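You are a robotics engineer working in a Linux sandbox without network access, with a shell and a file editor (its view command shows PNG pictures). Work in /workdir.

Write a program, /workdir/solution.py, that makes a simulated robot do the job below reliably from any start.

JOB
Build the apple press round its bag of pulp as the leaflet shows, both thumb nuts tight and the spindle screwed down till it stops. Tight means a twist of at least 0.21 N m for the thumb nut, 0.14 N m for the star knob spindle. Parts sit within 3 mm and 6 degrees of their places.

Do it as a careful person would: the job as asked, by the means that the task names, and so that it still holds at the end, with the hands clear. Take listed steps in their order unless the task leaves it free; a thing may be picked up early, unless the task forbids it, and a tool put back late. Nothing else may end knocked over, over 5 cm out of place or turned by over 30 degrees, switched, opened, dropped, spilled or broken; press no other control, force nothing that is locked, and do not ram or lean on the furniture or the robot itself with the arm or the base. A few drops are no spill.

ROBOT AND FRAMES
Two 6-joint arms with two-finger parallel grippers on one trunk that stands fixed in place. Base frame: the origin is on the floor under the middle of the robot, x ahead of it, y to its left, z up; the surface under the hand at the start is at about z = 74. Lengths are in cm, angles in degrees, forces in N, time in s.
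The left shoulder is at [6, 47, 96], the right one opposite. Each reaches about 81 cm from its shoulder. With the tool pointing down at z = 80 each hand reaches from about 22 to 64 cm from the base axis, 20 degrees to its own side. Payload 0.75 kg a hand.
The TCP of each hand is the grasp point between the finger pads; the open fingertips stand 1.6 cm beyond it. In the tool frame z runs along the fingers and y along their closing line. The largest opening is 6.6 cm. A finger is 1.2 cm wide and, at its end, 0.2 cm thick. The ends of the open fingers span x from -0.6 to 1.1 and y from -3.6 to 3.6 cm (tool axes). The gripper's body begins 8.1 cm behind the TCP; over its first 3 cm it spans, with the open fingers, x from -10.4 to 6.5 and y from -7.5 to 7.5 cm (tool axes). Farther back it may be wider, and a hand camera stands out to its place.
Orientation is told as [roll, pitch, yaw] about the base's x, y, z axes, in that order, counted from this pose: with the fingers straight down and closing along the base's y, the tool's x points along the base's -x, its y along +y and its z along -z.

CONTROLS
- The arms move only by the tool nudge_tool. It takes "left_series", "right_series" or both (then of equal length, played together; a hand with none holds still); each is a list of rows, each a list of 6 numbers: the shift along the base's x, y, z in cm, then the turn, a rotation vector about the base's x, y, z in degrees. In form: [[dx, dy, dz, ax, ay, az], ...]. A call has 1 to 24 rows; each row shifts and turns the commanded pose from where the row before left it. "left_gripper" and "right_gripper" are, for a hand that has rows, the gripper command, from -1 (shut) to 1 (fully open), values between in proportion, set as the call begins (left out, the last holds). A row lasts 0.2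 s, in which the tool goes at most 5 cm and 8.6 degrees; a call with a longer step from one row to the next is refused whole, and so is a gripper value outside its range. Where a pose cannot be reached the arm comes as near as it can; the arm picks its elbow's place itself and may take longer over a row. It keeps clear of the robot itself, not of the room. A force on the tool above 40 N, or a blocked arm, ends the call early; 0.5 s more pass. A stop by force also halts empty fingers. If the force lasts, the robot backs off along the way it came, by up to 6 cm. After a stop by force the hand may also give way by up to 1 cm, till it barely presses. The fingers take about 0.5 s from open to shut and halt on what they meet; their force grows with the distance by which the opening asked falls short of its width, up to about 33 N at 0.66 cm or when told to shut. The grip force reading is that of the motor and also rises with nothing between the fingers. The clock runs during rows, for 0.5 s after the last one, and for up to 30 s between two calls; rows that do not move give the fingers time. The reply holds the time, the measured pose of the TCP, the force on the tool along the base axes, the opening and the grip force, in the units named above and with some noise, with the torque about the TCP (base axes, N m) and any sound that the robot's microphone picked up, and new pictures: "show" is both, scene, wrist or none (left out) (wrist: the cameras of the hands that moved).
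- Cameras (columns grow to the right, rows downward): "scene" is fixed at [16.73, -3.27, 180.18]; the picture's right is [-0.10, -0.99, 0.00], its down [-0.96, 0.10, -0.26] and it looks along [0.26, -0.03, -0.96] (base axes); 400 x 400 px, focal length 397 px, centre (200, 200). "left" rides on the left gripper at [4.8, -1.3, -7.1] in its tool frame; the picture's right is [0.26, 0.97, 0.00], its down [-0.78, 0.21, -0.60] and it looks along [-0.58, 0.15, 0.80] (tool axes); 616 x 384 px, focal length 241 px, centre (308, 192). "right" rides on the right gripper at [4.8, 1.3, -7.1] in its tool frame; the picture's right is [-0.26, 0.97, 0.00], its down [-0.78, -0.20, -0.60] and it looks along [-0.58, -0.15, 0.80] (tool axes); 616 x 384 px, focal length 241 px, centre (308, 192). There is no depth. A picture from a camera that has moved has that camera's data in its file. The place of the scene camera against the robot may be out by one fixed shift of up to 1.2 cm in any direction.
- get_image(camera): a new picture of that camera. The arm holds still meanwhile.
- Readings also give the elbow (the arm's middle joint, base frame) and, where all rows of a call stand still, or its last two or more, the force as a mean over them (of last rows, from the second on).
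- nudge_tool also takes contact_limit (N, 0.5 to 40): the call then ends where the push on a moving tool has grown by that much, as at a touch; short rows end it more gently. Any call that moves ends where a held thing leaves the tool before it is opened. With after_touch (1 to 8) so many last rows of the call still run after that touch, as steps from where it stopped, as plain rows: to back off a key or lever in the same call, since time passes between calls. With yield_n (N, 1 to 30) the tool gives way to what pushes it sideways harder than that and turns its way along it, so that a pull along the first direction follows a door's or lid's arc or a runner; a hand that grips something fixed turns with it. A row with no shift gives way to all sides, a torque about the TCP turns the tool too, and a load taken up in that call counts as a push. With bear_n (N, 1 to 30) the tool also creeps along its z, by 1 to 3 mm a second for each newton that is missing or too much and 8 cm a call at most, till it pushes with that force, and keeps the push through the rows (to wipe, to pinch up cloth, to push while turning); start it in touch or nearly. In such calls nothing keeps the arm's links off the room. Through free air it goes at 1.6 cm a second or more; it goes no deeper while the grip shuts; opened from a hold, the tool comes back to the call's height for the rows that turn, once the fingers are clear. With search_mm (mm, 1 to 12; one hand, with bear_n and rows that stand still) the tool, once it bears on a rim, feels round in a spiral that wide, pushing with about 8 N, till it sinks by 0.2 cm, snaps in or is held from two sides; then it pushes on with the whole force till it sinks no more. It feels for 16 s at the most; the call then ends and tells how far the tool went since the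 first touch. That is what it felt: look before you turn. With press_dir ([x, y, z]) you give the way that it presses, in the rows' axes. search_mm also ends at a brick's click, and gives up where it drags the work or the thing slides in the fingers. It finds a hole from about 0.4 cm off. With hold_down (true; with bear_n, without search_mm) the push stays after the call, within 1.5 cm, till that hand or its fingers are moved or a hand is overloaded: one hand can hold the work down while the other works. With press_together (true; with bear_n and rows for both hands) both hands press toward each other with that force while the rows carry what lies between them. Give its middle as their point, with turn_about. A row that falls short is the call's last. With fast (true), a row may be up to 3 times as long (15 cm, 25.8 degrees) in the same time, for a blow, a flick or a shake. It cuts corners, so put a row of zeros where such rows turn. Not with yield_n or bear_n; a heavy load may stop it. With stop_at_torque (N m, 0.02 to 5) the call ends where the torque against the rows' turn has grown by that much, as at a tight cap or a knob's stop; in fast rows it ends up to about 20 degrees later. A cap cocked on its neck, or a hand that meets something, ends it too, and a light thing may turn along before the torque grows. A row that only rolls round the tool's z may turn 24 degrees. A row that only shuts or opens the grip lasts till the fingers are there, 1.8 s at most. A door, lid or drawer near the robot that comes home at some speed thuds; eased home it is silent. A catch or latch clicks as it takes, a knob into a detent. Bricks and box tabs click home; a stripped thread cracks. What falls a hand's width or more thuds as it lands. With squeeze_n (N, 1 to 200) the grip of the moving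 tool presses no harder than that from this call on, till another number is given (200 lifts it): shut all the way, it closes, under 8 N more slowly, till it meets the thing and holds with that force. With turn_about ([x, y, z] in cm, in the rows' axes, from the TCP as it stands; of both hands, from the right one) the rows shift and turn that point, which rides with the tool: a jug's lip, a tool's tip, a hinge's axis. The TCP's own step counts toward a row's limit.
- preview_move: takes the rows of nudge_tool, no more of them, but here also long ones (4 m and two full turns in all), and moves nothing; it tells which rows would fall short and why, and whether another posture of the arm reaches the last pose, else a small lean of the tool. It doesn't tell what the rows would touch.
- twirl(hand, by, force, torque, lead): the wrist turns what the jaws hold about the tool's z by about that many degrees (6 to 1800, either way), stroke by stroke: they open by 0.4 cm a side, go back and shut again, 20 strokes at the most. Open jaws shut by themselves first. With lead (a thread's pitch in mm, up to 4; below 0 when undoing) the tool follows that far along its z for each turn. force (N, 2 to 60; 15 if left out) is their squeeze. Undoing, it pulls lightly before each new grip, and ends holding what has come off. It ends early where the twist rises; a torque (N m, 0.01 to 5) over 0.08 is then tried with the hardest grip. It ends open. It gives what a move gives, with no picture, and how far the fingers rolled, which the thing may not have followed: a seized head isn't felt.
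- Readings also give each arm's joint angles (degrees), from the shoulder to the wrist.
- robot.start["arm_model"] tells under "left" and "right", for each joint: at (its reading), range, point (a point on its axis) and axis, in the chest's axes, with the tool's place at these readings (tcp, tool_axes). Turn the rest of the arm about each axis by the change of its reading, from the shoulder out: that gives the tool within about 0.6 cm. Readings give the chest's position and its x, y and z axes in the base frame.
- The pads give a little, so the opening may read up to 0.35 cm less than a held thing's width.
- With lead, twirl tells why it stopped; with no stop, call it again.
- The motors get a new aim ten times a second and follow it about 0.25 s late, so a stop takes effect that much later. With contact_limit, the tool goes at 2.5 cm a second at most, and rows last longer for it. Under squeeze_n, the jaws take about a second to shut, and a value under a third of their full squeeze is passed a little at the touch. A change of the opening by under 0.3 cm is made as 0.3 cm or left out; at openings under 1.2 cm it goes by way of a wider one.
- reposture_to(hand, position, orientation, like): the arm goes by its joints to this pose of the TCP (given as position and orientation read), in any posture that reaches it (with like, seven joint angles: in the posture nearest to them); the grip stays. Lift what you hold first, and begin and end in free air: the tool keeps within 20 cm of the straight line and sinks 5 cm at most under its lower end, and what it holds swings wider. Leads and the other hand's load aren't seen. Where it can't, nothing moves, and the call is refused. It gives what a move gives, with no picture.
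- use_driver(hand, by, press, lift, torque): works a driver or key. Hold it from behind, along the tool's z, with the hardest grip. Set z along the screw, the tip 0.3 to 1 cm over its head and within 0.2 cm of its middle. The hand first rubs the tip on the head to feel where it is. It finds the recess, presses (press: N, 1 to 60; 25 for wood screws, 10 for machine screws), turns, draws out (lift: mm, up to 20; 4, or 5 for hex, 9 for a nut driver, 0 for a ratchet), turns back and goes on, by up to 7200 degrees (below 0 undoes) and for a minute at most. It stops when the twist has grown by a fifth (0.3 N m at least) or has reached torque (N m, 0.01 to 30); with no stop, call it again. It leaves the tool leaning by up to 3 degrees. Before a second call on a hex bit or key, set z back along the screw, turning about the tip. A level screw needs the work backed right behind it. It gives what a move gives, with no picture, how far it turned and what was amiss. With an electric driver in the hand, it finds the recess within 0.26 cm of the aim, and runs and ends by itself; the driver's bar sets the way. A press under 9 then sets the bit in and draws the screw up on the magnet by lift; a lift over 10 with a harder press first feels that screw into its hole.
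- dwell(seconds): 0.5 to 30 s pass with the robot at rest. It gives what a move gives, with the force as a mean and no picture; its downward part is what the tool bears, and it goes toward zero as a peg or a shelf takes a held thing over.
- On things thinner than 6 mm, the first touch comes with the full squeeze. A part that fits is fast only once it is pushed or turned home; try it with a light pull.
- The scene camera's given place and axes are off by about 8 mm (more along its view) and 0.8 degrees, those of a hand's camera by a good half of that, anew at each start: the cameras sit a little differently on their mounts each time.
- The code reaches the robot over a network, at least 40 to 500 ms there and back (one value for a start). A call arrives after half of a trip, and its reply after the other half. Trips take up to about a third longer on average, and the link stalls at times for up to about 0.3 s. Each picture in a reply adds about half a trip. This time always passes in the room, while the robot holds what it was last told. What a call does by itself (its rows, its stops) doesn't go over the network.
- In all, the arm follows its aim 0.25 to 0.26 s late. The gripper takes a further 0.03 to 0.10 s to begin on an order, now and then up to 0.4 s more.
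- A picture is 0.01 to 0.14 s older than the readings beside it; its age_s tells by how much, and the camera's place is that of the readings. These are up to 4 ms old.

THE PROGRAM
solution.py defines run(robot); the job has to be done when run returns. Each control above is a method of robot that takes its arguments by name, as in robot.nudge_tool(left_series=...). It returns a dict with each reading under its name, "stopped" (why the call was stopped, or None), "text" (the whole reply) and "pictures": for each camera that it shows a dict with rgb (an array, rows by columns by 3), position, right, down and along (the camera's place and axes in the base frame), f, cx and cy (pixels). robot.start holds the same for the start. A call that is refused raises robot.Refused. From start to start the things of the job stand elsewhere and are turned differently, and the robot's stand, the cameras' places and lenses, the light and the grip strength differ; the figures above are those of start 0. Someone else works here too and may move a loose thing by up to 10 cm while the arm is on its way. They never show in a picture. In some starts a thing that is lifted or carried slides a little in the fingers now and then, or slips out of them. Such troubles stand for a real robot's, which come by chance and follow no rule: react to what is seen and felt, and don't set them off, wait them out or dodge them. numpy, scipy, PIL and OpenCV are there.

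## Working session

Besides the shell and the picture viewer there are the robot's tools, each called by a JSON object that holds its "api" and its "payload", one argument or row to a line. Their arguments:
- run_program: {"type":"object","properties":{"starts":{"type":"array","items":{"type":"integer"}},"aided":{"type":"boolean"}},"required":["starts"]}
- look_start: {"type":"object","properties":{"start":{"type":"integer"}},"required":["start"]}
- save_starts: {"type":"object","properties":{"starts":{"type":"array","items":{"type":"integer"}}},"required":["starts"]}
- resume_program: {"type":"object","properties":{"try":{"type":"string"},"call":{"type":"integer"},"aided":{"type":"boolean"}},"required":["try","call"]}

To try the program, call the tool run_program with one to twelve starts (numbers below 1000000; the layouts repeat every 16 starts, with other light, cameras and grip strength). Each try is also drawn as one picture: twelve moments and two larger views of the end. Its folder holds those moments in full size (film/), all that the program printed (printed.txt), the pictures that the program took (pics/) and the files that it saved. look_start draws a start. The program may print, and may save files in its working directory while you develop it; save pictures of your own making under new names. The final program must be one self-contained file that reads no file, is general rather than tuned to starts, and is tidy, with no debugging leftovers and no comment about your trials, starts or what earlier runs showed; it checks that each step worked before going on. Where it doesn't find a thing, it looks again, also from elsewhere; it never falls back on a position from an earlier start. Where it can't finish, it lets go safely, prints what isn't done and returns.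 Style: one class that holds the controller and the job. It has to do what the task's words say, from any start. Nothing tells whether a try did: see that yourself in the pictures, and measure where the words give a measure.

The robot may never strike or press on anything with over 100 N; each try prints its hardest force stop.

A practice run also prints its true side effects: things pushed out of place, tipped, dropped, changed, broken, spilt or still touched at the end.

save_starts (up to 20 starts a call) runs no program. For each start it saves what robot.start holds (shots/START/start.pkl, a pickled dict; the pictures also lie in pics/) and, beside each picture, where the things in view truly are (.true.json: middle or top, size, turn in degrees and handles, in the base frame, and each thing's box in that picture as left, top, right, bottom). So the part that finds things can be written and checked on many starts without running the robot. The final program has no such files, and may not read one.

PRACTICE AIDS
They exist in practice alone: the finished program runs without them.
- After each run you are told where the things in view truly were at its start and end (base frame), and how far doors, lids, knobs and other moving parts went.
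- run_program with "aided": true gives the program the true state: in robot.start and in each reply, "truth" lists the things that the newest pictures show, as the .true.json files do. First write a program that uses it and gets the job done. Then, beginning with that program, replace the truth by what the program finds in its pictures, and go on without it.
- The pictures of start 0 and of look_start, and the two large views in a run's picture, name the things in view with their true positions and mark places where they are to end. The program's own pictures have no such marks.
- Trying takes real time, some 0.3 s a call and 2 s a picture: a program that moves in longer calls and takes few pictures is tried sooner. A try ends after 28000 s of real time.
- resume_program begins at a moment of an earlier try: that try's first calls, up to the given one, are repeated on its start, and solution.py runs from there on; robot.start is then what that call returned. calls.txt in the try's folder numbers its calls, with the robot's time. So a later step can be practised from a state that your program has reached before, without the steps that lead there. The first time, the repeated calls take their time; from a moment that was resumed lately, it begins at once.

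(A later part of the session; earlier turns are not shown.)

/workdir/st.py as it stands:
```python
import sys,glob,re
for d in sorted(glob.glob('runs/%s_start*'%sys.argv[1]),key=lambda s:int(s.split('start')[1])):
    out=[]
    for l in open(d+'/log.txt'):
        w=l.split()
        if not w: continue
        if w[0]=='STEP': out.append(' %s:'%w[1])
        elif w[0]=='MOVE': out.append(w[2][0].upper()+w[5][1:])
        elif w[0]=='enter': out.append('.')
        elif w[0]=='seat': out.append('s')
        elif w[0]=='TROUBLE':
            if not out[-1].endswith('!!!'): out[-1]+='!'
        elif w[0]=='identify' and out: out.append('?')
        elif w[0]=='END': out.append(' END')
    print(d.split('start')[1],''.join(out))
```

{"api": "run_program", "payload": {
  "starts": [130,131,132,133,134,135,136,137,138,139],
  "aided": true
}}

```text
start 130: the program ran to its end; ended at 2964 s after 1573 calls; force stops 0; side effects: none; picture: runs/066_start130/film.png
truly, at the start (base frame, cm): stave middle [61.5, 26.0, 79.1], turned -90.0 degrees; stave middle [61.5, 20.2, 79.1], turned -90.0 degrees; stave middle [61.5, 14.4, 79.1], turned -90.0 degrees; stave middle [61.5, 8.6, 79.1], turned -90.0 degrees; stave middle [53.0, 26.0, 79.1], turned -90.0 degrees; stave middle [53.0, 20.2, 79.1], turned -90.0 degrees; stave middle [53.0, 14.4, 79.1], turned -90.0 degrees; stave middle [53.0, 8.6, 79.1], turned -90.0 degrees; stave middle [44.5, 26.0, 79.1], turned -90.0 degrees; stave middle [44.5, 20.2, 79.1], turned -90.0 degrees; steel hoop middle [43.5, -29.5, 75.8], turned -90.0 degrees; apple pulp bag middle [43.5, -41.8, 78.9], turned -90.0 degrees; pressing plate middle [55.5, -27.0, 76.8], turned -90.0 degrees; cross beam middle [63.5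, -34.0, 76.9], turned -90.0 degrees; black sleeve middle [66.5, 24.0, 76.7], turned -162.0 degrees; black sleeve middle [48.7, 11.6, 76.7], turned -64.0 degrees
truly, at the end (base frame, cm): stave middle [58.0, -9.6, 81.7], turned -106.0 degrees; stave middle [52.9, -13.3, 81.7], turned 179.0 degrees; stave middle [53.0, -2.7, 81.7], turned 0.0 degrees; stave middle [49.8, -12.3, 81.7], turned -36.0 degrees; stave middle [49.9, -3.6, 81.7], turned -144.0 degrees; stave middle [47.9, -9.6, 81.7], turned -72.0 degrees; stave middle [47.9, -6.3, 81.7], turned -108.0 degrees; steel hoop middle [52.9, -8.0, 85.5], turned 0.0 degrees; apple pulp bag middle [53.0, -8.0, 81.5], turned -136.0 degrees; pressing plate middle [53.0, -7.9, 85.2], turned -120.0 degrees; cross beam middle [52.9, -8.0, 90.1], turned -90.0 degrees; black sleeve middle [53.1, 1.8, 87.5], turned 154.0 degrees; thumb nut middle [53.0, 1.8, 91.7], turned -136.0 degrees; thumb nut middle [53.0, -17.8, 91.7], turned -82.0 degrees; star knob spindle middle [52.9, -8.0, 90.9], turned 150.0 degrees
The press is built, the nuts are tight and the spindle is screwed down.

start 131: the program ran to its end; ended at 2708 s after 1484 calls; force stops 0; side effects: none; picture: runs/066_start131/film.png
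truly, at the start (base frame, cm): stave middle [56.5, 26.0, 79.1], turned -90.0 degrees; stave middle [56.5, 20.2, 79.1], turned -90.0 degrees; stave middle [56.5, 14.4, 79.1], turned -90.0 degrees; stave middle [56.5, 8.6, 79.1], turned -90.0 degrees; stave middle [48.0, 26.0, 79.1], turned -90.0 degrees; stave middle [48.0, 20.2, 79.1], turned -90.0 degrees; stave middle [48.0, 14.4, 79.1], turned -90.0 degrees; stave middle [48.0, 8.6, 79.1], turned -90.0 degrees; stave middle [39.5, 26.0, 79.1], turned -90.0 degrees; stave middle [39.5, 20.2, 79.1], turned -90.0 degrees; steel hoop middle [38.5, -29.5, 75.8], turned -90.0 degrees; apple pulp bag middle [36.9, -51.9, 78.0], turned 19.0 degrees; pressing plate middle [50.5, -27.0, 76.8], turned -90.0 degrees; cross beam middle [58.5, -34.0, 76.9], turned -90.0 degrees; black sleeve middle [33.3, -0.2, 76.7], turned -68.0 degrees; black sleeve middle [61.5, 4.3, 76.7], turned -130.0 degrees
truly, at the end (base frame, cm): stave middle [52.9, -9.6, 81.7], turned -108.0 degrees; stave middle [53.0, -6.4, 81.7], turned -72.0 degrees; stave middle [51.0, -12.3, 81.7], turned -144.0 degrees; stave middle [51.1, -3.7, 81.7], turned -36.0 degrees; stave middle [47.9, -13.3, 81.7], turned 180.0 degrees; stave middle [48.0, -2.7, 81.7], turned -1.0 degrees; stave middle [44.8, -12.2, 81.7], turned -37.0 degrees; stave middle [44.9, -3.6, 81.7], turned -144.0 degrees; stave middle [42.9, -9.6, 81.7], turned -72.0 degrees; stave middle [42.9, -6.3, 81.7], turned -109.0 degrees; steel hoop middle [47.8, -8.0, 85.5], turned -30.0 degrees; apple pulp bag middle [47.9, -7.9, 81.5], turned 109.0 degrees; pressing plate middle [47.9, -8.0, 85.2], turned -70.0 degrees; cross beam middle [47.9, -8.0, 90.1], turned -90.0 degrees; black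 sleeve middle [48.0, 1.9, 87.5], turned -166.0 degrees; thumb nut middle [48.0, 1.8, 91.7], turned -68.0 degrees
The press is built, the nuts are tight and the spindle is screwed down.

start 132: the program ran to its end; ended at 3023 s after 1709 calls; force stops 0; side effects: none; picture: runs/066_start132/film.png
truly, at the start (base frame, cm): stave middle [61.5, 31.0, 79.1], turned -90.0 degrees; stave middle [61.5, 25.2, 79.1], turned -90.0 degrees; stave middle [61.5, 19.4, 79.1], turned -90.0 degrees; stave middle [61.5, 13.6, 79.1], turned -90.0 degrees; stave middle [53.0, 31.0, 79.1], turned -90.0 degrees; stave middle [53.0, 25.2, 79.1], turned -90.0 degrees; stave middle [53.0, 19.4, 79.1], turned -90.0 degrees; stave middle [53.0, 13.6, 79.1], turned -90.0 degrees; stave middle [44.5, 31.0, 79.1], turned -90.0 degrees; stave middle [44.5, 25.2, 79.1], turned -90.0 degrees; steel hoop middle [38.7, -25.7, 75.8], turned -170.0 degrees; apple pulp bag middle [41.8, -39.4, 78.9], turned 6.0 degrees; pressing plate middle [55.5, -22.0, 76.8], turned -90.0 degrees; cross beam middle [63.5, -29.0, 76.9], turned -90.0 degrees; black sleeve middle [32.7, 4.8, 74.8], turned 89.0 degrees; black sleeve middle [36.3, 32.9, 76.7], turned -111.0 degrees
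truly, at the end (base frame, cm): stave middle [58.0, -4.7, 81.7], turned -108.0 degrees; stave middle [56.1, -7.3, 81.7], turned -145.0 degrees; stave middle [52.9, -8.3, 81.7], turned -179.0 degrees; stave middle [53.0, 2.3, 81.7], turned -1.0 degrees; stave middle [49.8, -7.3, 81.7], turned -36.0 degrees; stave middle [49.9, 1.3, 81.7], turned -144.0 degrees; stave middle [47.9, -4.6, 81.7], turned -70.0 degrees; stave middle [47.9, -1.3, 81.7], turned -108.0 degrees; steel hoop middle [52.9, -3.0, 85.5], turned -73.0 degrees; apple pulp bag middle [53.0, -2.9, 81.5], turned -73.0 degrees; pressing plate middle [52.9, -3.0, 85.2], turned -139.0 degrees; cross beam middle [53.0, -3.1, 90.1], turned -90.0 degrees; black sleeve middle [53.0, 6.8, 87.5], turned -41.0 degrees; thumb nut middle [53.0, 6.8, 91.7], turned 14.0 degrees; thumb nut middle [53.0, -12.8, 91.7], turned 88.0 degrees; star knob spindle middle [53.0, -3.1, 90.9], turned 160.0 degrees
The press is built, the nuts are tight and the spindle is screwed down.

start 133: the program ran to its end; ended at 3136 s after 1749 calls; force stops 0; side effects: none; picture: runs/066_start133/film.png
truly, at the start (base frame, cm): stave middle [61.5, 26.0, 79.1], turned -90.0 degrees; stave middle [61.5, 20.2, 79.1], turned -90.0 degrees; stave middle [61.5, 14.4, 79.1], turned -90.0 degrees; stave middle [61.5, 8.6, 79.1], turned -90.0 degrees; stave middle [53.0, 26.0, 79.1], turned -90.0 degrees; stave middle [53.0, 20.2, 79.1], turned -90.0 degrees; stave middle [53.0, 14.4, 79.1], turned -90.0 degrees; stave middle [53.0, 8.6, 79.1], turned -90.0 degrees; stave middle [44.5, 26.0, 79.1], turned -90.0 degrees; stave middle [44.5, 20.2, 79.1], turned -90.0 degrees; steel hoop middle [41.9, -34.0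, 75.8], turned -177.0 degrees; apple pulp bag middle [42.6, -52.1, 78.0], turned -40.0 degrees; pressing plate middle [55.5, -27.0, 76.8], turned -90.0 degrees; cross beam middle [63.5, -34.0, 76.9], turned -90.0 degrees; black sleeve middle [39.9, 5.1, 76.7], turned 156.0 degrees; black sleeve middle [69.8, 20.5, 74.8], turned 91.0 degrees
truly, at the end (base frame, cm): stave middle [58.0, -9.6, 81.7], turned -106.0 degrees; stave middle [53.0, -13.3, 81.7], turned -180.0 degrees; stave middle [49.9, -12.3, 81.7], turned -36.0 degrees; stave middle [47.9, -9.6, 81.7], turned -72.0 degrees; stave middle [47.9, -6.3, 81.7], turned -109.0 degrees; steel hoop middle [52.9, -7.9, 85.5], turned -66.0 degrees; apple pulp bag middle [52.9, -8.0, 81.5], turned 66.0 degrees; pressing plate middle [53.0, -8.1, 85.2], turned -49.0 degrees; cross beam middle [53.0, -7.9, 90.1], turned -90.0 degrees; thumb nut middle [53.0, 1.8, 91.7], turned 130.0 degrees; thumb nut middle [52.9, -17.8, 91.7], turned 157.0 degrees; star knob spindle middle [53.0, -7.9, 90.9], turned 136.0 degrees
Trouble: the stave has slid in the fingers.
Trouble: the plate isn't where it was.
Trouble: the right arm stopped short: stopped in row 6 (right hand): the held thing left the tool; the commanded pose is now the measured one.
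The press is built, the nuts are tight and the spindle is screwed down.

start 134: the program ran to its end; ended at 2994 s after 1586 calls; force stops 0; side effects: none; picture: runs/066_start134/film.png
truly, at the start (base frame, cm): stave middle [56.5, 36.0, 79.1], turned -90.0 degrees; stave middle [56.5, 30.2, 79.1], turned -90.0 degrees; stave middle [56.5, 24.4, 79.1], turned -90.0 degrees; stave middle [56.5, 18.6, 79.1], turned -90.0 degrees; stave middle [48.0, 36.0, 79.1], turned -90.0 degrees; stave middle [48.0, 30.2, 79.1], turned -90.0 degrees; stave middle [48.0, 24.4, 79.1], turned -90.0 degrees; stave middle [48.0, 18.6, 79.1], turned -90.0 degrees; stave middle [39.5, 36.0, 79.1], turned -90.0 degrees; stave middle [39.5, 30.2, 79.1], turned -90.0 degrees; steel hoop middle [38.5, -19.5, 75.8], turned -90.0 degrees; apple pulp bag middle [40.9, -36.0, 78.9], turned 93.0 degrees; pressing plate middle [50.5, -17.0, 76.8], turned -90.0 degrees; cross beam middle [58.5, -24.0, 76.9], turned -90.0 degrees; black sleeve middle [31.6, 43.5, 74.8], turned 180.0 degrees; black sleeve middle [40.6, 24.6, 76.7], turned -166.0 degrees
truly, at the end (base frame, cm): stave middle [51.0, -2.3, 81.7], turned -144.0 degrees; stave middle [47.9, -3.3, 81.7], turned -1.0 degrees; stave middle [44.9, -2.3, 81.7], turned -36.0 degrees; stave middle [42.9, 0.4, 81.7], turned -72.0 degrees; steel hoop middle [47.9, 2.1, 85.5], turned 0.0 degrees; apple pulp bag middle [47.9, 2.1, 81.5], turned 175.0 degrees; pressing plate middle [48.0, 2.1, 85.2], turned -100.0 degrees; cross beam middle [47.9, 2.0, 90.1], turned -90.0 degrees; black sleeve middle [47.9, -7.7, 87.5], turned -94.0 degrees; thumb nut middle [47.9, 11.8, 91.7], turned -173.0 degrees; thumb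 nut middle [47.9, -7.8, 91.7], turned -44.0 degrees; star knob spindle middle [47.9, 2.0, 90.9], turned 113.0 degrees
Trouble: the spindle isn't where it was.
The press is built, the nuts are tight and the spindle is screwed down.

start 135: the program ran to its end; ended at 2780 s after 1538 calls; force stops 0; side effects: none; picture: runs/066_start135/film.png
truly, at the start (base frame, cm): stave middle [56.5, 26.0, 79.1], turned -90.0 degrees; stave middle [56.5, 20.2, 79.1], turned -90.0 degrees; stave middle [56.5, 14.4, 79.1], turned -90.0 degrees; stave middle [56.5, 8.6, 79.1], turned -90.0 degrees; stave middle [48.0, 26.0, 79.1], turned -90.0 degrees; stave middle [48.0, 20.2, 79.1], turned -90.0 degrees; stave middle [48.0, 14.4, 79.1], turned -90.0 degrees; stave middle [48.0, 8.6, 79.1], turned -90.0 degrees; stave middle [39.5, 26.0, 79.1], turned -90.0 degrees; stave middle [39.5, 20.2, 79.1], turned -90.0 degrees; steel hoop middle [38.5, -29.5, 75.8], turned -90.0 degrees; apple pulp bag middle [37.6, -44.3, 78.9], turned -105.0 degrees; pressing plate middle [50.5, -27.0, 76.8], turned -90.0 degrees; cross beam middle [58.5, -34.0, 76.9], turned -90.0 degrees; black sleeve middle [34.0, -4.1, 76.7], turned 98.0 degrees; black sleeve middle [29.0, -17.9, 75.8], turned -171.0 degrees
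truly, at the end (base frame, cm): stave middle [53.0, -9.6, 81.7], turned -107.0 degrees; stave middle [53.0, -6.4, 81.7], turned -72.0 degrees; stave middle [51.0, -12.3, 81.7], turned -144.0 degrees; stave middle [51.1, -3.7, 81.7], turned -37.0 degrees; stave middle [47.9, -13.3, 81.7], turned 180.0 degrees; stave middle [48.0, -2.7, 81.7], turned -1.0 degrees; stave middle [44.9, -12.2, 81.7], turned -36.0 degrees; stave middle [44.8, -3.7, 81.7], turned -144.0 degrees; stave middle [43.0, -9.5, 81.7], turned -72.0 degrees; stave middle [42.9, -6.3, 81.7], turned 71.0 degrees; steel hoop middle [47.9, -8.0, 85.5], turned -31.0 degrees; apple pulp bag middle [47.9, -8.0, 81.5], turned -105.0 degrees; pressing plate middle [48.0, -8.1, 85.2], turned -70.0 degrees; cross beam middle [47.9, -7.9, 90.1], turned -90.0 degrees; black sleeve middle [48.0, 1.8, 87.5], turned 128.0 degrees; thumb nut middle [48.0, 1.8, 91.7], turned 24.0 degrees
The press is built, the nuts are tight and the spindle is screwed down.

start 136: the program ran to its end; ended at 2668 s after 1498 calls; force stops 0; side effects: none; picture: runs/066_start136/film.png
truly, at the start (base frame, cm): stave middle [56.5, 26.0, 79.1], turned -90.0 degrees; stave middle [56.5, 20.2, 79.1], turned -90.0 degrees; stave middle [56.5, 14.4, 79.1], turned -90.0 degrees; stave middle [56.5, 8.6, 79.1], turned -90.0 degrees; stave middle [48.0, 26.0, 79.1], turned -90.0 degrees; stave middle [48.0, 20.2, 79.1], turned -90.0 degrees; stave middle [48.0, 14.4, 79.1], turned -90.0 degrees; stave middle [48.0, 8.6, 79.1], turned -90.0 degrees; stave middle [39.5, 26.0, 79.1], turned -90.0 degrees; stave middle [39.5, 20.2, 79.1], turned -90.0 degrees; steel hoop middle [38.5, -29.5, 75.8], turned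 -90.0 degrees; apple pulp bag middle [34.3, -52.9, 78.0], turned -56.0 degrees; pressing plate middle [50.5, -27.0, 76.8], turned -90.0 degrees; cross beam middle [58.5, -34.0, 76.9], turned -90.0 degrees; black sleeve middle [64.9, 21.9, 74.8], turned 90.0 degrees; black sleeve middle [31.4, 10.8, 76.7], turned 19.0 degrees
truly, at the end (base frame, cm): stave middle [52.9, -9.6, 81.7], turned -108.0 degrees; stave middle [53.0, -6.4, 81.7], turned -72.0 degrees; stave middle [51.0, -12.3, 81.7], turned -144.0 degrees; stave middle [51.1, -3.7, 81.7], turned -37.0 degrees; stave middle [47.9, -13.3, 81.7], turned 180.0 degrees; stave middle [48.0, -2.6, 81.7], turned -1.0 degrees; stave middle [44.8, -12.3, 81.7], turned -37.0 degrees; stave middle [44.8, -3.6, 81.7], turned -144.0 degrees; stave middle [42.8, -9.6, 81.7], turned -72.0 degrees; stave middle [42.9, -6.3, 81.7], turned 72.0 degrees; steel hoop middle [47.9, -8.0, 85.5], turned 0.0 degrees; apple pulp bag middle [47.9, -8.0, 81.5], turned -26.0 degrees; pressing plate middle [47.9, -7.9, 85.2], turned -70.0 degrees; cross beam middle [47.9, -8.0, 90.1], turned -90.0 degrees; thumb nut middle [48.0, 1.8, 91.7], turned 41.0 degrees; thumb nut middle [47.9, -17.8, 91.7], turned -93.0 degrees
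Trouble: the bag has slid in the fingers.
Trouble: the left arm stopped short: stopped in row 5 (left hand): the held thing left the tool; the commanded pose is now the measured one.
The press is built, the nuts are tight and the spindle is screwed down.

start 137: the program ran to its end; ended at 2894 s after 1462 calls; force stops 0; side effects: none; picture: runs/066_start137/film.png
truly, at the start (base frame, cm): stave middle [51.5, 21.0, 79.1], turned -90.0 degrees; stave middle [51.5, 15.2, 79.1], turned -90.0 degrees; stave middle [51.5, 9.4, 79.1], turned -90.0 degrees; stave middle [51.5, 3.6, 79.1], turned -90.0 degrees; stave middle [43.0, 21.0, 79.1], turned -90.0 degrees; stave middle [43.0, 15.2, 79.1], turned -90.0 degrees; stave middle [43.0, 9.4, 79.1], turned -90.0 degrees; stave middle [43.0, 3.6, 79.1], turned -90.0 degrees; stave middle [34.5, 21.0, 79.1], turned -90.0 degrees; stave middle [34.5, 15.2, 79.1], turned -90.0 degrees; steel hoop middle [33.5, -34.5, 75.8], turned -90.0 degrees; apple pulp bag middle [33.5, -46.8, 78.9], turned -90.0 degrees; pressing plate middle [45.5, -32.0, 76.8], turned -90.0 degrees; cross beam middle [53.5, -39.0, 76.9], turned -90.0 degrees; black sleeve middle [47.6, 2.9, 76.7], turned -159.0 degrees; black sleeve middle [56.7, 23.4, 76.7], turned -98.0 degrees
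truly, at the end (base frame, cm): stave middle [47.9, -14.7, 81.7], turned -108.0 degrees; stave middle [48.0, -11.5, 81.7], turned -73.0 degrees; stave middle [46.0, -17.4, 81.7], turned -144.0 degrees; stave middle [46.1, -8.8, 81.7], turned -36.0 degrees; stave middle [43.0, -18.3, 81.7], turned -179.0 degrees; stave middle [42.9, -7.7, 81.7], turned 180.0 degrees; stave middle [39.8, -17.3, 81.7], turned -38.0 degrees; stave middle [39.9, -8.7, 81.7], turned -145.0 degrees; stave middle [37.9, -14.7, 81.7], turned -72.0 degrees; stave middle [37.9, -11.4, 81.7], turned 71.0 degrees; steel hoop middle [42.9, -12.9, 85.5], turned -7.0 degrees; apple pulp bag middle [42.9, -13.1, 81.5], turned -50.0 degrees; pressing plate middle [43.0, -13.1, 85.2], turned -70.0 degrees; cross beam middle [42.9, -13.0, 90.1], turned -90.0 degrees; black sleeve middle [42.9, -22.8, 87.5], turned 147.0 degrees; black sleeve middle [43.0, -3.3, 87.5], turned -102.0 degrees
The press is built, the nuts are tight and the spindle is screwed down.

start 138: the program ran to its end; ended at 2992 s after 1455 calls; force stops 0; side effects: none; picture: runs/066_start138/film.png
truly, at the start (base frame, cm): stave middle [61.5, 31.0, 79.1], turned -90.0 degrees; stave middle [61.5, 25.2, 79.1], turned -90.0 degrees; stave middle [61.5, 19.4, 79.1], turned -90.0 degrees; stave middle [61.5, 13.6, 79.1], turned -90.0 degrees; stave middle [53.0, 31.0, 79.1], turned -90.0 degrees; stave middle [53.0, 25.2, 79.1], turned -90.0 degrees; stave middle [53.0, 19.4, 79.1], turned -90.0 degrees; stave middle [53.0, 13.6, 79.1], turned -90.0 degrees; stave middle [44.5, 31.0, 79.1], turned -90.0 degrees; stave middle [44.5, 25.2, 79.1], turned -90.0 degrees; steel hoop middle [43.5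, -24.5, 75.8], turned -90.0 degrees; apple pulp bag middle [44.6, -44.0, 78.6], turned 151.0 degrees; pressing plate middle [55.5, -22.0, 76.8], turned -90.0 degrees; cross beam middle [63.5, -29.0, 76.9], turned -90.0 degrees; black sleeve middle [37.6, 16.4, 76.7], turned 89.0 degrees; black sleeve middle [32.9, 12.1, 74.8], turned -86.0 degrees
truly, at the end (base frame, cm): stave middle [57.9, -4.6, 81.7], turned -108.0 degrees; stave middle [52.9, -8.3, 81.7], turned -179.0 degrees; stave middle [53.0, 2.2, 81.7], turned 0.0 degrees; stave middle [49.8, -7.3, 81.7], turned -36.0 degrees; stave middle [49.8, 1.2, 81.7], turned -144.0 degrees; stave middle [47.8, -4.6, 81.7], turned -72.0 degrees; stave middle [47.9, -1.4, 81.7], turned 71.0 degrees; steel hoop middle [53.0, -2.9, 85.5], turned 0.0 degrees; apple pulp bag middle [52.9, -2.9, 81.5], turned -99.0 degrees; pressing plate middle [52.9, -3.0, 85.2], turned -140.0 degrees; cross beam middle [52.9, -3.0, 90.1], turned -90.0 degrees; thumb nut middle [53.0, 6.8, 91.7], turned -31.0 degrees; thumb nut middle [52.9, -12.8, 91.7], turned 122.0 degrees; star knob spindle middle [52.9, -3.0, 90.9], turned 130.0 degrees
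The press is built, the nuts are tight and the spindle is screwed down.

start 139: the program ran to its end; ended at 2668 s after 1539 calls; force stops 0; side effects: none; picture: runs/066_start139/film.png
truly, at the start (base frame, cm): stave middle [61.5, 31.0, 79.1], turned -90.0 degrees; stave middle [61.5, 25.2, 79.1], turned -90.0 degrees; stave middle [61.5, 19.4, 79.1], turned -90.0 degrees; stave middle [61.5, 13.6, 79.1], turned -90.0 degrees; stave middle [53.0, 31.0, 79.1], turned -90.0 degrees; stave middle [53.0, 25.2, 79.1], turned -90.0 degrees; stave middle [53.0, 19.4, 79.1], turned -90.0 degrees; stave middle [53.0, 13.6, 79.1], turned -90.0 degrees; stave middle [44.5, 31.0, 79.1], turned -90.0 degrees; stave middle [44.5, 25.2, 79.1], turned -90.0 degrees; steel hoop middle [43.5, -24.5, 75.8], turned -90.0 degrees; apple pulp bag middle [39.5, -40.8, 78.9], turned -81.0 degrees; pressing plate middle [55.5, -22.0, 76.8], turned -90.0 degrees; cross beam middle [63.5, -29.0, 76.9], turned -90.0 degrees; black sleeve middle [47.9, 18.5, 76.7], turned 150.0 degrees; black sleeve middle [64.1, 26.6, 76.7], turned -179.0 degrees
truly, at the end (base frame, cm): stave middle [57.9, -4.6, 81.7], turned -108.0 degrees; stave middle [52.9, -8.3, 81.7], turned 180.0 degrees; stave middle [49.8, -7.2, 81.7], turned -36.0 degrees; stave middle [47.9, -4.6, 81.7], turned -71.0 degrees; stave middle [47.9, -1.4, 81.7], turned -108.0 degrees; steel hoop middle [52.9, -3.0, 85.5], turned 0.0 degrees; apple pulp bag middle [52.9, -2.9, 81.5], turned 19.0 degrees; pressing plate middle [52.9, -3.1, 85.2], turned -140.0 degrees; cross beam middle [52.9, -3.0, 90.1], turned -90.0 degrees; thumb nut middle [53.0, 6.8, 91.7], turned 4.0 degrees; thumb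 nut middle [52.9, -12.8, 91.7], turned 177.0 degrees; star knob spindle middle [52.9, -3.0, 90.9], turned 170.0 degrees
The press is built, the nuts are tight and the spindle is screwed down.
```

```bash
cd /workdir; export OMP_NUM_THREADS=1 OPENBLAS_NUM_THREADS=1; for d in runs/066_*; do echo "== $d REVIEWS $(grep -c '^REVIEW' $d/log.txt) touch $(grep -c '^touch' $d/log.txt) moves $(grep -c '^MOVE' $d/log.txt) unsure $(grep '^identify' $d/log.txt | grep -vc 'True True') margin $(grep -c '^margin' $d/log.txt) $(tail -1 $d/log.txt)"; grep '^identify' $d/log.txt | grep -v 'True True' | cut -c1-120; grep '^MOVE' $d/log.txt | awk '{print $2}' | uniq -c | tr '\n' ' ' | tr -s ' '; echo; done; python st.py 066 | tail -30
```

```text
== runs/066_start130 REVIEWS 3 touch 1 moves 26 unsure 1 margin 0 END calls 1573 wall 1693 cpu 137
identify sleeve True False w 0.89 s 0.79 c 0.36 320 5 [13.57 31.99  2.68] [-0.03  0.02  1.  ]
 16 stave 1 hoop 1 bag 1 plate 3 sleeve 1 beam 2 nut 1 spindle 
== runs/066_start131 REVIEWS 2 touch 0 moves 24 unsure 0 margin 0 END calls 1484 wall 1615 cpu 130
 15 stave 1 hoop 1 bag 1 plate 2 sleeve 1 beam 2 nut 1 spindle 
== runs/066_start132 REVIEWS 2 touch 0 moves 26 unsure 1 margin 1 END calls 1709 wall 1857 cpu 167
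identify sleeve True False w 0.91 s 0.78 c 0.48 200 3 [-16.73  35.95   2.6 ] [ 0.01 -0.04  1.  ]
 14 stave 1 hoop 3 bag 1 plate 2 sleeve 1 beam 3 nut 1 spindle 
== runs/066_start133 REVIEWS 3 touch 1 moves 29 unsure 1 margin 0 END calls 1749 wall 1837 cpu 162
identify sleeve True False w 0.92 s 0.77 c 0.52 287 4 [-13.11  13.13   2.66] [0. 0. 1.]
 18 stave 1 hoop 1 bag 2 plate 3 sleeve 1 beam 2 nut 1 spindle 
== runs/066_start134 REVIEWS 5 touch 0 moves 23 unsure 0 margin 0 END calls 1586 wall 1724 cpu 149
 10 stave 4 hoop 1 bag 1 plate 2 sleeve 1 beam 2 nut 2 spindle 
== runs/066_start135 REVIEWS 2 touch 0 moves 25 unsure 0 margin 1 END calls 1538 wall 1648 cpu 146
 15 stave 1 hoop 2 bag 1 plate 2 sleeve 1 beam 2 nut 1 spindle 
== runs/066_start136 REVIEWS 2 touch 0 moves 26 unsure 0 margin 0 END calls 1498 wall 1560 cpu 136
 15 stave 1 hoop 2 bag 1 plate 2 sleeve 1 beam 3 nut 1 spindle 
== runs/066_start137 REVIEWS 2 touch 0 moves 26 unsure 0 margin 3 END calls 1462 wall 1678 cpu 167
 15 stave 1 hoop 2 bag 1 plate 3 sleeve 1 beam 2 nut 1 spindle 
== runs/066_start138 REVIEWS 3 touch 1 moves 23 unsure 0 margin 0 END calls 1455 wall 1644 cpu 127
 14 stave 1 hoop 1 bag 1 plate 2 sleeve 1 beam 2 nut 1 spindle 
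== runs/066_start139 REVIEWS 3 touch 1 moves 25 unsure 0 margin 1 END calls 1539 wall 1578 cpu 153
 14 stave 1 hoop 2 bag 1 plate 3 sleeve 1 beam 2 nut 1 spindle 
130  0:L42.sR48.s 1:L42.sR30.s 2:L36.sR12.s 3:L36.sR30.s 4:L36.sR36.s 5:L60..s 6:L60.ss 7:L36.s 8:L48.sR18.s 9:L48.s 10:R12.ss 11:R24.ss 12:R24.ss 13:?L36.ss 14:L18.sR18.s 15:R36.s 16:L36.s 17:R36.s 18:R48.s END
131  0:L36.sR24.s 1:L36.sR24.s 2:L36..ssR6.s 3:L30.sR24.s 4:L30.sR12.ss 5:L48.s 6:L54.s 7:L36.s 8:L30.s 9:L42.s 10:R0.ss 11:R12.ss 12:R12.ssss 13:L48.s 14:R12.s 15:R18.s 16:L24.s 17:R6.s 18:R54.s END
132  0:L30.sL60...s 1:L30.sR42.s 2:L48..s 3:L30.sR42.s 4:L24.sR36.s 5:L42.s 6:L48.s 7:L36.s 8:L30.s 9:L30.s 10:R24.ss 11:R30.ssssR30.ssssR30.ssss 12:R30.ss 13:?L30.s 14:R54.s 15:R36.ss.ss 16:L30.s 17:L6.sR18.s 18:R48.s END
133  0:L42.sR48.s 1:L42.sR30.s 2:L36.sR12...!R25.sR12.s 3:L42.sR30..s 4:L36.sR30.s 5:L60.s 6:L60.s 7:L36..s 8:L48.sR12.s 9:L48.s 10:R12.ss 11:R24.ss 12:R18!?R24.ss 13:L48.s 14:?R18!?R42.s 15:R30..ss 16:L36.s 17:R42.s 18:R48.s END
134  0:L30.s 1:L18.s 2:L30..s 3:L12.s 4:L48.s 5:L12.s 6:L24.ss 7:L12.s 8:L18....s 9:L12.s 10:R24.ssL12.ssR24.sR24.ss 11:R36.ss 12:R30.ss 13:L48..s 14:L42.s 15:R36.ss 16:L6.s 17:L42.s 18:R84!?R36.s END
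135  0:L36.sR30.s 1:L36.sR24.s 2:L36.sR6.s 3:L30.sR24.s 4:L30..sR12.s 5:L48.ss 6:L54..ss 7:L36.....s 8:L30.s 9:L36.s 10:R0.ss 11:R18.ssssR18.ss 12:R12.ss 13:L30.s 14:R0.s 15:R18.ss.s 16:L30.s 17:R24.s 18:R48.s END
136  0:L36.sR24.ss 1:L36.sR24.s 2:L36.sR6.s 3:L30.sR24.s 4:L24.sR12.s 5:L48..s 6:L48.s 7:L36.s 8:L30.ss 9:L36.s 10:R0.ss 11:R12!R13.ss 12:R12.ss 13:L54.s 14:R24.s 15:R18.ss.s 16:L30!?L30.s 17:R6.s 18:R48.s END
137  0:L30.sR6.s 1:L30.sR12.s 2:L30.sR6.s 3:L36.sR0.s 4:L30.sR12.s 5:L42.s 6:L54..s 7:L36.s 8:L36.s 9:L48.s 10:R0.ss 11:R0.ssR6.ss 12:R0.ss 13:L30.s 14:L18.sR6.s 15:R0.ss 16:L30.ss 17:R0.s 18:R72.s END
138  0:L30.sL60..s 1:L30..sR42.s 2:L48.s 3:L30.sR42.s 4:L24.sR36.s 5:L42.s 6:L42..ss 7:L36.s 8:L30.s 9:L30.s 10:R24.ss 11:R30.sss 12:R30.ss 13:L30.s 14:L66.s 15:R42...ss 16:L24.s 17:R24.s 18:R42..s END
139  0:L30.sL60...s 1:L30.sR42..s 2:L48.s 3:L30.ssR42....s 4:L24.sR36.s 5:L42..s 6:L48.s 7:L36.s 8:L30.ss 9:L30.s 10:R24.ss 11:R30.ssR30.ss 12:R30.ss 13:L30.s 14:L12.sR18.s 15:R36....s 16:L24.s 17:L84.s 18:R54.ss END
```

```bash
cd /workdir; awk '/^STEP 10/,/^STEP 11/' runs/066_start134/log.txt | grep -v "fix \|  \[s\|^review\|^watch" | cut -c1-130 | head -90
```

```text
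STEP 10 hoop
REVIEW [ -9.51 -21.51   0.86]
MOVE hoop right w1.82 h2.17 t24 cost 2.4 drop 0.00 [ -9.5 -21.5   0.9]->[ 0.   0.  10.6]
part [ 0.02  0.   -0.01  0.23 -0.55  0.  ] 0.8 177
   TRUE hoop free 1 [ -9.5 -21.5   1.8] minus est [-0.    0.01  0.05] 0 yaw -90.0 160.0
shut 1.68 1.82 [0.04 0.04 0.13]
lift [ 0.01 -0.1  -0.07] 1.68 [ 0.1  1.1 -5.6]
   NOW hoop [-0.1  0.  13.6] 1 1.0 call 536
grip [-0.01  0.04  0.06  0.01 -0.02 -0.84] 0.8 308
   TRUE hoop held 2 [-0.1  0.  13.6] minus est [-0.04  0.01  0.04] 1 yaw 1.0 70.8
enter [0. 0. 0.] [0. 0. 0.] [-0.01 -0.04 -0.3 ] [-0.8  0.3  1.2]
   NOW hoop [ 0.   0.1 12.3] 0 0.0 call 544
   NOW hoop [-0.1  0.1 12.2] 0 0.0 call 545
grip [-0.02 -0.01 -0.04 -0.2  -0.02  0.06] 0.76 304
   TRUE hoop held 2 [-0.1  0.1 12.2] minus est [-0.05  0.05 -0.  ] 0 yaw 0.0 70.0
seat [-0.05  0.06  0.72] (0, 0, 0) [-0.9 -0.8  1. ]
   NOW hoop [-0.1  0.  11.5] 0 0.0 call 551
grip [-0.01  0.   -0.01 -0.12  0.14 -0.11] 0.79 302
   TRUE hoop held 2 [-0.1  0.  11.5] minus est [-0.    0.02  0.03] 0 yaw 0.0 70.2
seat [-0.1  -0.02 -0.01] [0. 0. 0.] [0.6 0.5 2.9]
   NOW hoop [-0.2  0.  11.5] 0 1.0 call 555
part [-0.22 -0.02 -0.    0.06  0.11 -0.  ] 0.8 376
   TRUE hoop free 2 [-0.2  0.  11.5] minus est [0.02 0.02 0.02] 0 yaw 1.0 70.0
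REVIEW [-0.22 -0.02 10.58]
MOVE hoop left w1.82 h2.18 t12 cost 1.8 drop 0.00 [-0.2 -0.  10.6]->[ 0.   0.  10.6]
part [ 0.01 -0.01 -0.02 -0.19  0.03  0.  ] 0.75 169
   TRUE hoop free 1 [-0.2  0.  11.5] minus est [0.01 0.03 0.04] 0 yaw 1.0 80.0
shut 1.7 1.82 [-0.07  0.03  0.06]
lift [ 0.17 -0.21  0.42] 1.7 [ 1.1 -1.9 -5.8]
   NOW hoop [-0.1 -0.1 13.9] 1 -1.0 call 605
grip [-0.03 -0.02  0.01 -0.32  0.12  0.79] 0.76 301
   TRUE hoop held 2 [-0.1 -0.1 13.9] minus est [-0.01 -0.07  0.02] 1 yaw -1.0 79.3
enter [0. 0. 0.] [0. 0. 0.] [ 0.04 -0.05 -0.02] [0.9 0.4 0.9]
   NOW hoop [-0.1  0.  11.8] 0 -1.0 call 613
   NOW hoop [-0.1  0.  11.7] 0 -1.0 call 614
grip [-0.01  0.01  0.01 -0.    0.04  0.22] 0.77 301
   TRUE hoop held 2 [-0.1  0.  11.7] minus est [-0.02 -0.09  0.  ] 0 yaw -1.0 79.7
seat [-0.09  0.1   0.22] (0, 0, 0) [0.1 0.8 0.3]
   NOW hoop [ 0.1 -0.1 11.5] 0 -1.0 call 618
grip [-0.1   0.01 -0.06  0.28  0.18 -0.45] 0.78 302
   TRUE hoop held 2 [ 0.1 -0.1 11.5] minus est [ 0.02 -0.01  0.  ] 0 yaw -1.0 80.2
seat [ 0.07 -0.09  0.02] [0. 0. 0.] [-1.3  0.2  3.6]
part [ 0.08 -0.09  0.   -0.04  0.17 -0.  ] 0.76 374
   TRUE hoop free 2 [ 0.1 -0.1 11.5] minus est [ 0.02 -0.01  0.02] 0 yaw -1.0 80.0
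REVIEW [ 0.08 -0.09 10.58]
MOVE hoop right w1.82 h2.17 t24 cost 2.0 drop 0.00 [ 0.1 -0.1 10.6]->[-10.  -23.    0.8]
part [-0.01 -0.   -0.03  0.06 -0.09 -0.  ] 0.73 176
   TRUE hoop free 1 [ 0.1 -0.1 11.5] minus est [ 0.02 -0.    0.05] 0 yaw -1.0 70.0
shut 1.65 1.82 [ 0.   -0.03  0.04]
lift [0.03 0.07 0.52] 1.65 [ 1.2  0.8 -5.8]
grip [-0.12 -0.07 -0.21  0.96 -1.67 -0.26] 0.83 245
   TRUE hoop held 2 [-10.  -23.    3.1] minus est [0.04 0.06 0.04] 2 yaw -91.0 160.1
enter [0. 0. 0.] [0. 0. 0.] [ 0.03 -0.14 -0.06] [-0.9 -1.3  1.4]
grip [ 0.04  0.04 -0.06 -0.36  0.59 -0.48] 0.87 210
   TRUE hoop held 2 [-10.  -22.8   1.8] minus est [ 0.03  0.04 -0.02] 0 yaw -91.0 160.5
seat [-0.04  0.17  0.07] (0, 0, 0) [-1.1 -1.   2.1]
part [ 0.    0.15 -0.01  0.2  -0.17 -0.  ] 0.82 300
   TRUE hoop free 2 [-10.  -22.8   1.8] minus est [-0.    0.06  0.06] 0 yaw -91.0 160.0
REVIEW [-10.   -22.85   0.84]
MOVE hoop right w1.82 h2.17 t24 cost 2.6 drop 0.00 [-10.  -22.9   0.8]->[ 0.   0.  10.6]
part [-0.01 -0.01  0.01  0.05 -0.11 -0.  ] 0.78 177
   TRUE hoop free 1 [-10.  -22.8   1.8] minus est [0.01 0.07 0.06] 0 yaw -91.0 160.0
shut 1.65 1.82 [-0.05 -0.06 -0.03]
lift [ 0.07 -0.02 -0.  ] 1.65 [ 0.3  0.7 -5.8]
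   NOW hoop [ 0.  -0.1 13.5] 1 0.0 call 749
grip [-0.07 -0.08  0.04  0.11  0.19  0.18] 0.79 307
   TRUE hoop held 2 [ 0.  -0.1 13.5] minus est [-0.01 -0.02 -0.01] 1 yaw 0.0 69.9
enter [0. 0. 0.] [0. 0. 0.] [ 0.07  0.1  -0.25] [-0.3  0.1  1. ]
   NOW hoop [-0.1 -0.1 12.3] 0 0.0 call 757
grip [-0.01  0.   -0.04 -0.39  0.21  0.28] 0.76 307
   TRUE hoop held 2 [-0.1 -0.1 12.3] minus est [-0.05  0.02 -0.  ] 0 yaw 0.0 69.8
seat [-0.05 -0.11  0.82] (0, 0, 0) [-1.   1.3  1.2]
   NOW hoop [ 0.   0.  11.5] 0 0.0 call 764
grip [-0.   -0.02 -0.   -0.07 -0.03 -0.05] 0.76 303
   TRUE hoop held 2 [ 0.   0.  11.5] minus est [-0.02 -0.03  0.01] 0 yaw 0.0 70.1
seat [0.02 0.03 0.01] [0. 0. 0.] [-1.8 -3.1  2.6]
part [-0.01  0.02 -0.01  0.23  0.11 -0.  ] 0.77 376
   TRUE hoop free 2 [ 0.   0.  11.5] minus est [ 0.01 -0.02  0.03] 0 yaw 0.0 70.0
REVIEW [-0.01  0.02 10.57]
CHECKPOINT step10 791 cpu 110 clock 1432.5
STEP 11 bag
```

```bash
cd /workdir; awk '/^STEP 11/,/^STEP 12/' runs/066_start132/log.txt | grep -v "fix \|  \[s\|^review\|^watch\|^grip" | cut -c1-130 | head -90
```

```text
STEP 11 bag
MOVE bag right w2.35 h8.15 t30 cost 2.6 drop 0.00 [-11.2 -36.4   0.9]->[0.  0.  3.5]
part [-0.01 -0.06 -0.02 -0.24  0.29  0.  ] 0.71 81
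   TRUE bag free 1 [-11.2 -36.4   4.9] minus est [ 0.01  0.05 -0.  ] 0 yaw 6.0 90.0
shut 2.33 2.35 [-0.02 -0.05  0.07]
lift [-0.03  0.11 -0.23] 2.33 [-0.9 -0.6 -7.3]
   NOW bag [-0.1  0.  17.2] 0 -64.0 call 688
   TRUE bag held 2 [-0.1  0.  17.2] minus est [ 0.02  0.04 -0.01] 0 yaw -64.0 20.1
enter [0. 0. 0.] [0. 0. 0.] [-0.19  0.   -0.17] [ 0.   1.8 -0.4]
   NOW bag [0.1 0.1 8.2] 1 -64.0 call 696
   NOW bag [0.1 0.1 8.1] 1 -64.0 call 697
   TRUE bag held 2 [0.1 0.1 8.1] minus est [-0.04  0.03  0.04] 1 yaw -64.0 20.0
seat [0.11 0.03 0.54] (0, 0, 0) [ 0.8  1.8 -0.7]
   NOW bag [0.  0.  7.5] 0 -63.0 call 703
   TRUE bag held 2 [0.  0.  7.5] minus est [-0.04  0.1   0.04] 0 yaw -63.0 20.2
seat [ 0.11 -0.18 -0.06] [0. 0. 0.] [ 5.   5.6 -0.3]
   NOW bag [-0.1 -0.2  7.8] 1 -64.0 call 710
   NOW bag [-0.1 -0.2  7.7] 1 -64.0 call 711
   TRUE bag held 2 [-0.1 -0.2  7.7] minus est [-0.08  0.08 -0.  ] 1 yaw -64.0 19.6
seat [-0.01 -0.25  0.18] [-0.08  0.12  0.  ] [-1.  -1.2 -0.7]
   NOW bag [-0.1  0.1  7.5] 1 -64.0 call 717
   TRUE bag held 2 [-0.1  0.1  7.5] minus est [ 0.01  0.08 -0.02] 1 yaw -64.0 19.9
seat [-0.12 -0.08 -0.  ] [-0.07  0.3   0.  ] [-6.2 -7.6  0.3]
   NOW bag [-0.1  0.2  7.5] 0 -64.0 call 721
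part [-0.15  0.14 -0.05 -0.07  0.01  0.  ] 0.58 91
   TRUE bag free 2 [-0.1  0.2  7.5] minus est [0.05 0.05 0.03] 0 yaw -64.0 20.0
MOVE bag right w2.35 h8.15 t30 cost 3.1 drop 0.00 [-0.1  0.1  3.4]->[0.  0.  3.5]
part [ 0.   -0.04  0.01 -0.35 -0.12  0.  ] 0.64 53
   TRUE bag free 1 [-0.1  0.2  7.5] minus est [0.05 0.07 0.02] 0 yaw -64.0 20.0
shut 2.33 2.35 [-0.   -0.03  0.07]
lift [0.1  0.   0.49] 2.33 [-0.3 -0.3 -6.9]
margin 0.25
   NOW bag [ 0.   0.  17.1] 0 -63.0 call 741
   TRUE bag held 2 [ 0.   0.  17.1] minus est [-0.03 -0.01 -0.01] 0 yaw -63.0 20.1
enter [0. 0. 0.] [0. 0. 0.] [ 0.01 -0.02 -0.42] [1.9 1.6 0.8]
  push [0.04 0.05 0.08] [ 2.1  2.1 -1. ]
   NOW bag [-0.1  0.   8.4] 1 -63.0 call 747
   TRUE bag held 2 [-0.1  0.   8.4] minus est [-0.02  0.02  0.08] 1 yaw -63.0 20.1
seat [-0.12 -0.03  0.8 ] (0, 0, 0) [0.2 1.  0.1]
   NOW bag [ 0.  -0.2  7.5] 0 -63.0 call 754
   TRUE bag held 2 [ 0.  -0.2  7.5] minus est [-0.    0.05  0.03] 0 yaw -63.0 20.0
seat [ 0.02 -0.34 -0.05] [0. 0. 0.] [-2.8 -3.8  1.1]
   NOW bag [-0.1 -0.1  7.6] 1 -64.0 call 761
   TRUE bag held 2 [-0.1 -0.1  7.6] minus est [-0.06  0.09  0.07] 1 yaw -64.0 19.9
seat [-0.03 -0.24  0.01] [-0.01  0.21  0.  ] [-5.  -6.5  0.4]
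   NOW bag [0.  0.3 7.7] 2 -64.0 call 768
   TRUE bag held 2 [0.  0.3 7.7] minus est [-0.03  0.17 -0.  ] 2 yaw -64.0 19.6
seat [0.04 0.14 0.18] [0.01 0.38 0.  ] [-3.5 -5.4 -0.3]
   NOW bag [-0.1  0.3  7.5] 0 -63.0 call 772
part [-0.06  0.26 -0.06 -0.04 -0.01  0.  ] 0.63 95
   TRUE bag free 2 [-0.1  0.3  7.5] minus est [-0.04  0.04  0.03] 0 yaw -63.0 20.0
MOVE bag right w2.35 h8.15 t30 cost 3.6 drop 0.00 [-0.1  0.3  3.4]->[0.  0.  3.5]
part [ 0.05  0.05  0.01  0.3  -0.44  0.  ] 0.62 54
   TRUE bag free 1 [-0.1  0.3  7.5] minus est [-0.06  0.01  0.02] 0 yaw -63.0 30.0
shut 2.31 2.35 [-0.02 -0.01 -0.12]
lift [0.04 0.02 0.58] 2.31 [ 0.   0.4 -7. ]
   NOW bag [ 0.   0.  17.4] 0 -73.0 call 791
   TRUE bag held 2 [ 0.   0.  17.4] minus est [0.01 0.02 0.07] 0 yaw -73.0 20.1
enter [0. 0. 0.] [0. 0. 0.] [ 0.05  0.12 -0.22] [ 0.4  1.2 -0.3]
   NOW bag [-0.1 -0.1  8. ] 0 -74.0 call 799
   NOW bag [-0.1 -0.2  8. ] 0 -74.0 call 800
   TRUE bag held 2 [-0.1 -0.2  8. ] minus est [-0.04  0.    0.01] 0 yaw -74.0 19.9
seat [-0.05 -0.24  0.47] (0, 0, 0) [-1.  -0.7 -1. ]
   NOW bag [ 0.  -0.1  7.5] 1 -74.0 call 806
   TRUE bag held 2 [ 0.  -0.1  7.5] minus est [ 0.01  0.09 -0.  ] 1 yaw -74.0 19.8
seat [-0.   -0.23 -0.02] [0. 0. 0.] [0.7 1.4 1.2]
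   TRUE bag held 2 [ 0.  -0.1  7.5] minus est [ 0.04  0.05 -0.03] 1 yaw -74.0 19.6
seat [-0.06 -0.18  0.  ] [0.   0.16 0.  ] [-4.7 -6.2  0.3]
   NOW bag [0.  0.1 7.6] 1 -74.0 call 820
   TRUE bag held 2 [0.  0.1 7.6] minus est [0.01 0.09 0.07] 1 yaw -74.0 20.0
seat [-0.02 -0.    0.  ] [0.04 0.29 0.  ] [-6.2 -7.1 -0.9]
   NOW bag [0.  0.1 7.5] 0 -73.0 call 824
part [ 0.01  0.08 -0.05  0.03 -0.06 -0.  ] 0.55 91
   TRUE bag free 2 [0.  0.1 7.5] minus est [-0.    0.02  0.03] 0 yaw -73.0 20.0
CHECKPOINT step11 825 cpu 127 clock 1363.7
STEP 12 plate
```

```bash
cd /workdir; awk '/^STEP 10/,/^STEP 11/' runs/066_start134/log.txt | grep "^review\|^REVIEW" | cut -c1-130 | tr '\n' '|' | sed 's/REVIEW/\nREVIEW/g; s/review //g; s/  */ /g'; echo; for d in runs/066_* runs/063_*; do awk '/^STEP 10/,/^STEP 11/' $d/log.txt | grep "^review" | tail -10 | awk '{printf "%s/%s ", $2,$3}'; echo; done
```

```text
REVIEW [ -9.51 -21.51 0.86]|0.81 234 [ 0.02 -0.01 -0.05]|0.83 199 [-0.02 0.04 -0.03]|0.83 201 [ 0. -0.02 -0.04]|0.79 211 [-0.01 0.02 -0.05]|0.80 163 [-0.02 -0.05 -0.03]|0.80 227 [-0.05 0.03 -0.03]|0.87 135 [ 0.03 -0.01 -0.05]|0.84 165 [-0.01 0.02 -0.03]|0.76 105 [-0.03 0.02 -0.02]|0.77 127 [-0.07 -0.01 -0.04]|
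REVIEW [-0.22 -0.02 10.58]|0.83 113 [-0.1 0.02 -0.07]|0.81 139 [-0.08 0.01 -0. ]|0.78 67 [-0.03 -0. 0. ]|0.81 129 [-0.02 0.02 -0. ]|0.77 82 [ 0.01 -0. -0. ]|0.79 77 [-0.02 0.01 -0. ]|0.84 76 [ 0.03 -0.02 0.03]|0.85 61 [0.02 0.02 0.01]|0.80 63 [ 0.05 0.07 -0.07]|0.81 38 [-0.04 -0.03 0.05]|
REVIEW [ 0.08 -0.09 10.58]|0.84 176 [ 0.04 -0.02 -0.02]|0.77 140 [ 0.11 0.02 -0. ]|0.82 124 [ 0.03 -0.02 0.03]|0.76 151 [-0.21 -0.31 -0.06]|0.79 88 [-0. 0. 0.02]|0.81 126 [-0.01 -0.36 0.02]|0.76 51 [ 0.05 -0.03 -0. ]|0.77 105 [ 0.03 0.01 -0.04]|0.79 20 [ 0.02 0.05 -0.01]|0.81 51 [-0. -0.05 -0. ]|0.79 142 [ 0.01 -0.01 -0. ]|0.79 110 [ 0.03 0.01 -0. ]|0.84 135 [-0.01 -0.02 0.04]|0.73 151 [-0.28 -0.31 -0.03]|0.80 105 [-0.02 -0.03 -0. ]|0.81 88 [-0.08 0.03 -0. ]|0.88 106 [ 0.04 -0.07 -0. ]|0.88 99 [-0. 0.05 -0. ]|0.82 61 [-0.01 0.05 -0. ]|0.80 50 [-0.02 -0.08 0. ]|
REVIEW [-10. -22.85 0.84]|0.82 247 [ 0.02 -0.02 -0.02]|0.78 252 [ 0.07 0.01 -0.04]|0.85 240 [-0.01 -0.01 -0.06]|0.75 235 [ 0.03 0.07 -0.05]|0.82 235 [ 0.02 -0.02 -0.03]|0.79 202 [ 0.01 0.03 -0.04]|0.83 241 [ 0.05 -0.02 -0.05]|0.82 189 [ 0.01 0.06 -0.04]|0.87 198 [ 0.06 0.08 -0.03]|0.83 178 [ 0. -0.07 -0.02]|
REVIEW [-0.01 0.02 10.57]|0.82 135 [ 0.02 0.01 -0.02]|0.77 143 [ 0.04 0.01 -0. ]|0.81 93 [-0.01 0.01 -0. ]|0.77 114 [ 0.03 0.06 -0.12]|0.80 120 [-0.01 -0.02 -0.03]|0.71 76 [ 0.02 0.07 -0. ]|0.83 108 [ 0.03 -0.02 -0. ]|0.72 39 [-0.01 0.03 -0.05]|0.83 49 [ 0.01 0.06 -0.08]|0.73 20 [ 0.04 -0.01 0.01]|
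0.74/183 0.81/205 0.82/126 0.79/155 0.86/84 0.84/110 0.76/62 0.82/71 0.77/66 0.80/64 
0.75/157 0.76/160 0.84/142 0.75/110 0.78/106 0.77/84 0.80/51 0.81/74 0.80/21 0.77/45 
0.80/109 0.85/140 0.79/149 0.83/136 0.82/113 0.78/101 0.75/73 0.84/98 0.70/25 0.78/37 
0.71/137 0.81/146 0.74/141 0.75/141 0.81/95 0.74/122 0.75/21 0.81/76 0.71/15 0.78/29 
0.82/135 0.77/143 0.81/93 0.77/114 0.80/120 0.71/76 0.83/108 0.72/39 0.83/49 0.73/20 
0.77/155 0.79/143 0.81/150 0.75/119 0.78/101 0.75/81 0.80/60 0.85/66 0.69/28 0.73/45 
0.71/154 0.78/165 0.72/136 0.72/130 0.73/101 0.73/79 0.82/47 0.76/66 0.70/18 0.67/44 
0.83/124 0.82/113 0.84/104 0.78/98 0.80/89 0.82/101 0.80/53 0.83/101 0.83/52 0.88/76 
0.80/154 0.74/179 0.79/137 0.82/105 0.74/96 0.82/101 0.74/34 0.79/121 0.77/50 0.81/74 
0.79/161 0.79/181 0.81/141 0.83/103 0.80/102 0.82/92 0.82/39 0.73/115 0.79/48 0.80/70 
0.83/130 0.77/141 0.82/110 0.81/86 0.80/89 0.76/67 0.83/64 0.81/65 0.72/27 0.70/45 
0.80/122 0.76/71 0.76/98 0.76/22 0.85/90 0.69/67 0.83/72 0.69/90 0.79/39 0.82/48 
0.88/130 0.88/150 0.83/106 0.86/172 0.85/104 0.79/109 0.85/75 0.88/99 0.74/41 0.76/54 
0.84/96 0.87/120 0.83/85 0.87/158 0.84/81 0.83/159 0.82/53 0.85/108 0.82/61 0.79/90 
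0.84/120 0.82/146 0.84/96 0.86/150 0.82/73 0.81/69 0.79/28 0.84/66 0.78/27 0.79/40 
0.83/153 0.81/149 0.78/142 0.80/121 0.80/94 0.75/67 0.80/44 0.85/66 0.77/21 0.82/40 
0.80/110 0.79/147 0.82/124 0.83/141 0.76/124 0.81/90 0.73/114 0.85/68 0.72/49 0.72/20 
0.80/204 0.77/237 0.78/221 0.80/250 0.77/212 0.79/214 0.75/194 0.82/157 0.77/116 0.66/79 
0.73/148 0.70/131 0.74/106 0.83/94 0.80/77 0.78/119 0.80/30 0.73/99 0.62/14 0.75/27 
0.81/97 0.81/147 0.80/79 0.84/128 0.83/91 0.86/79 0.82/87 0.80/69 0.75/65 0.78/60 
```

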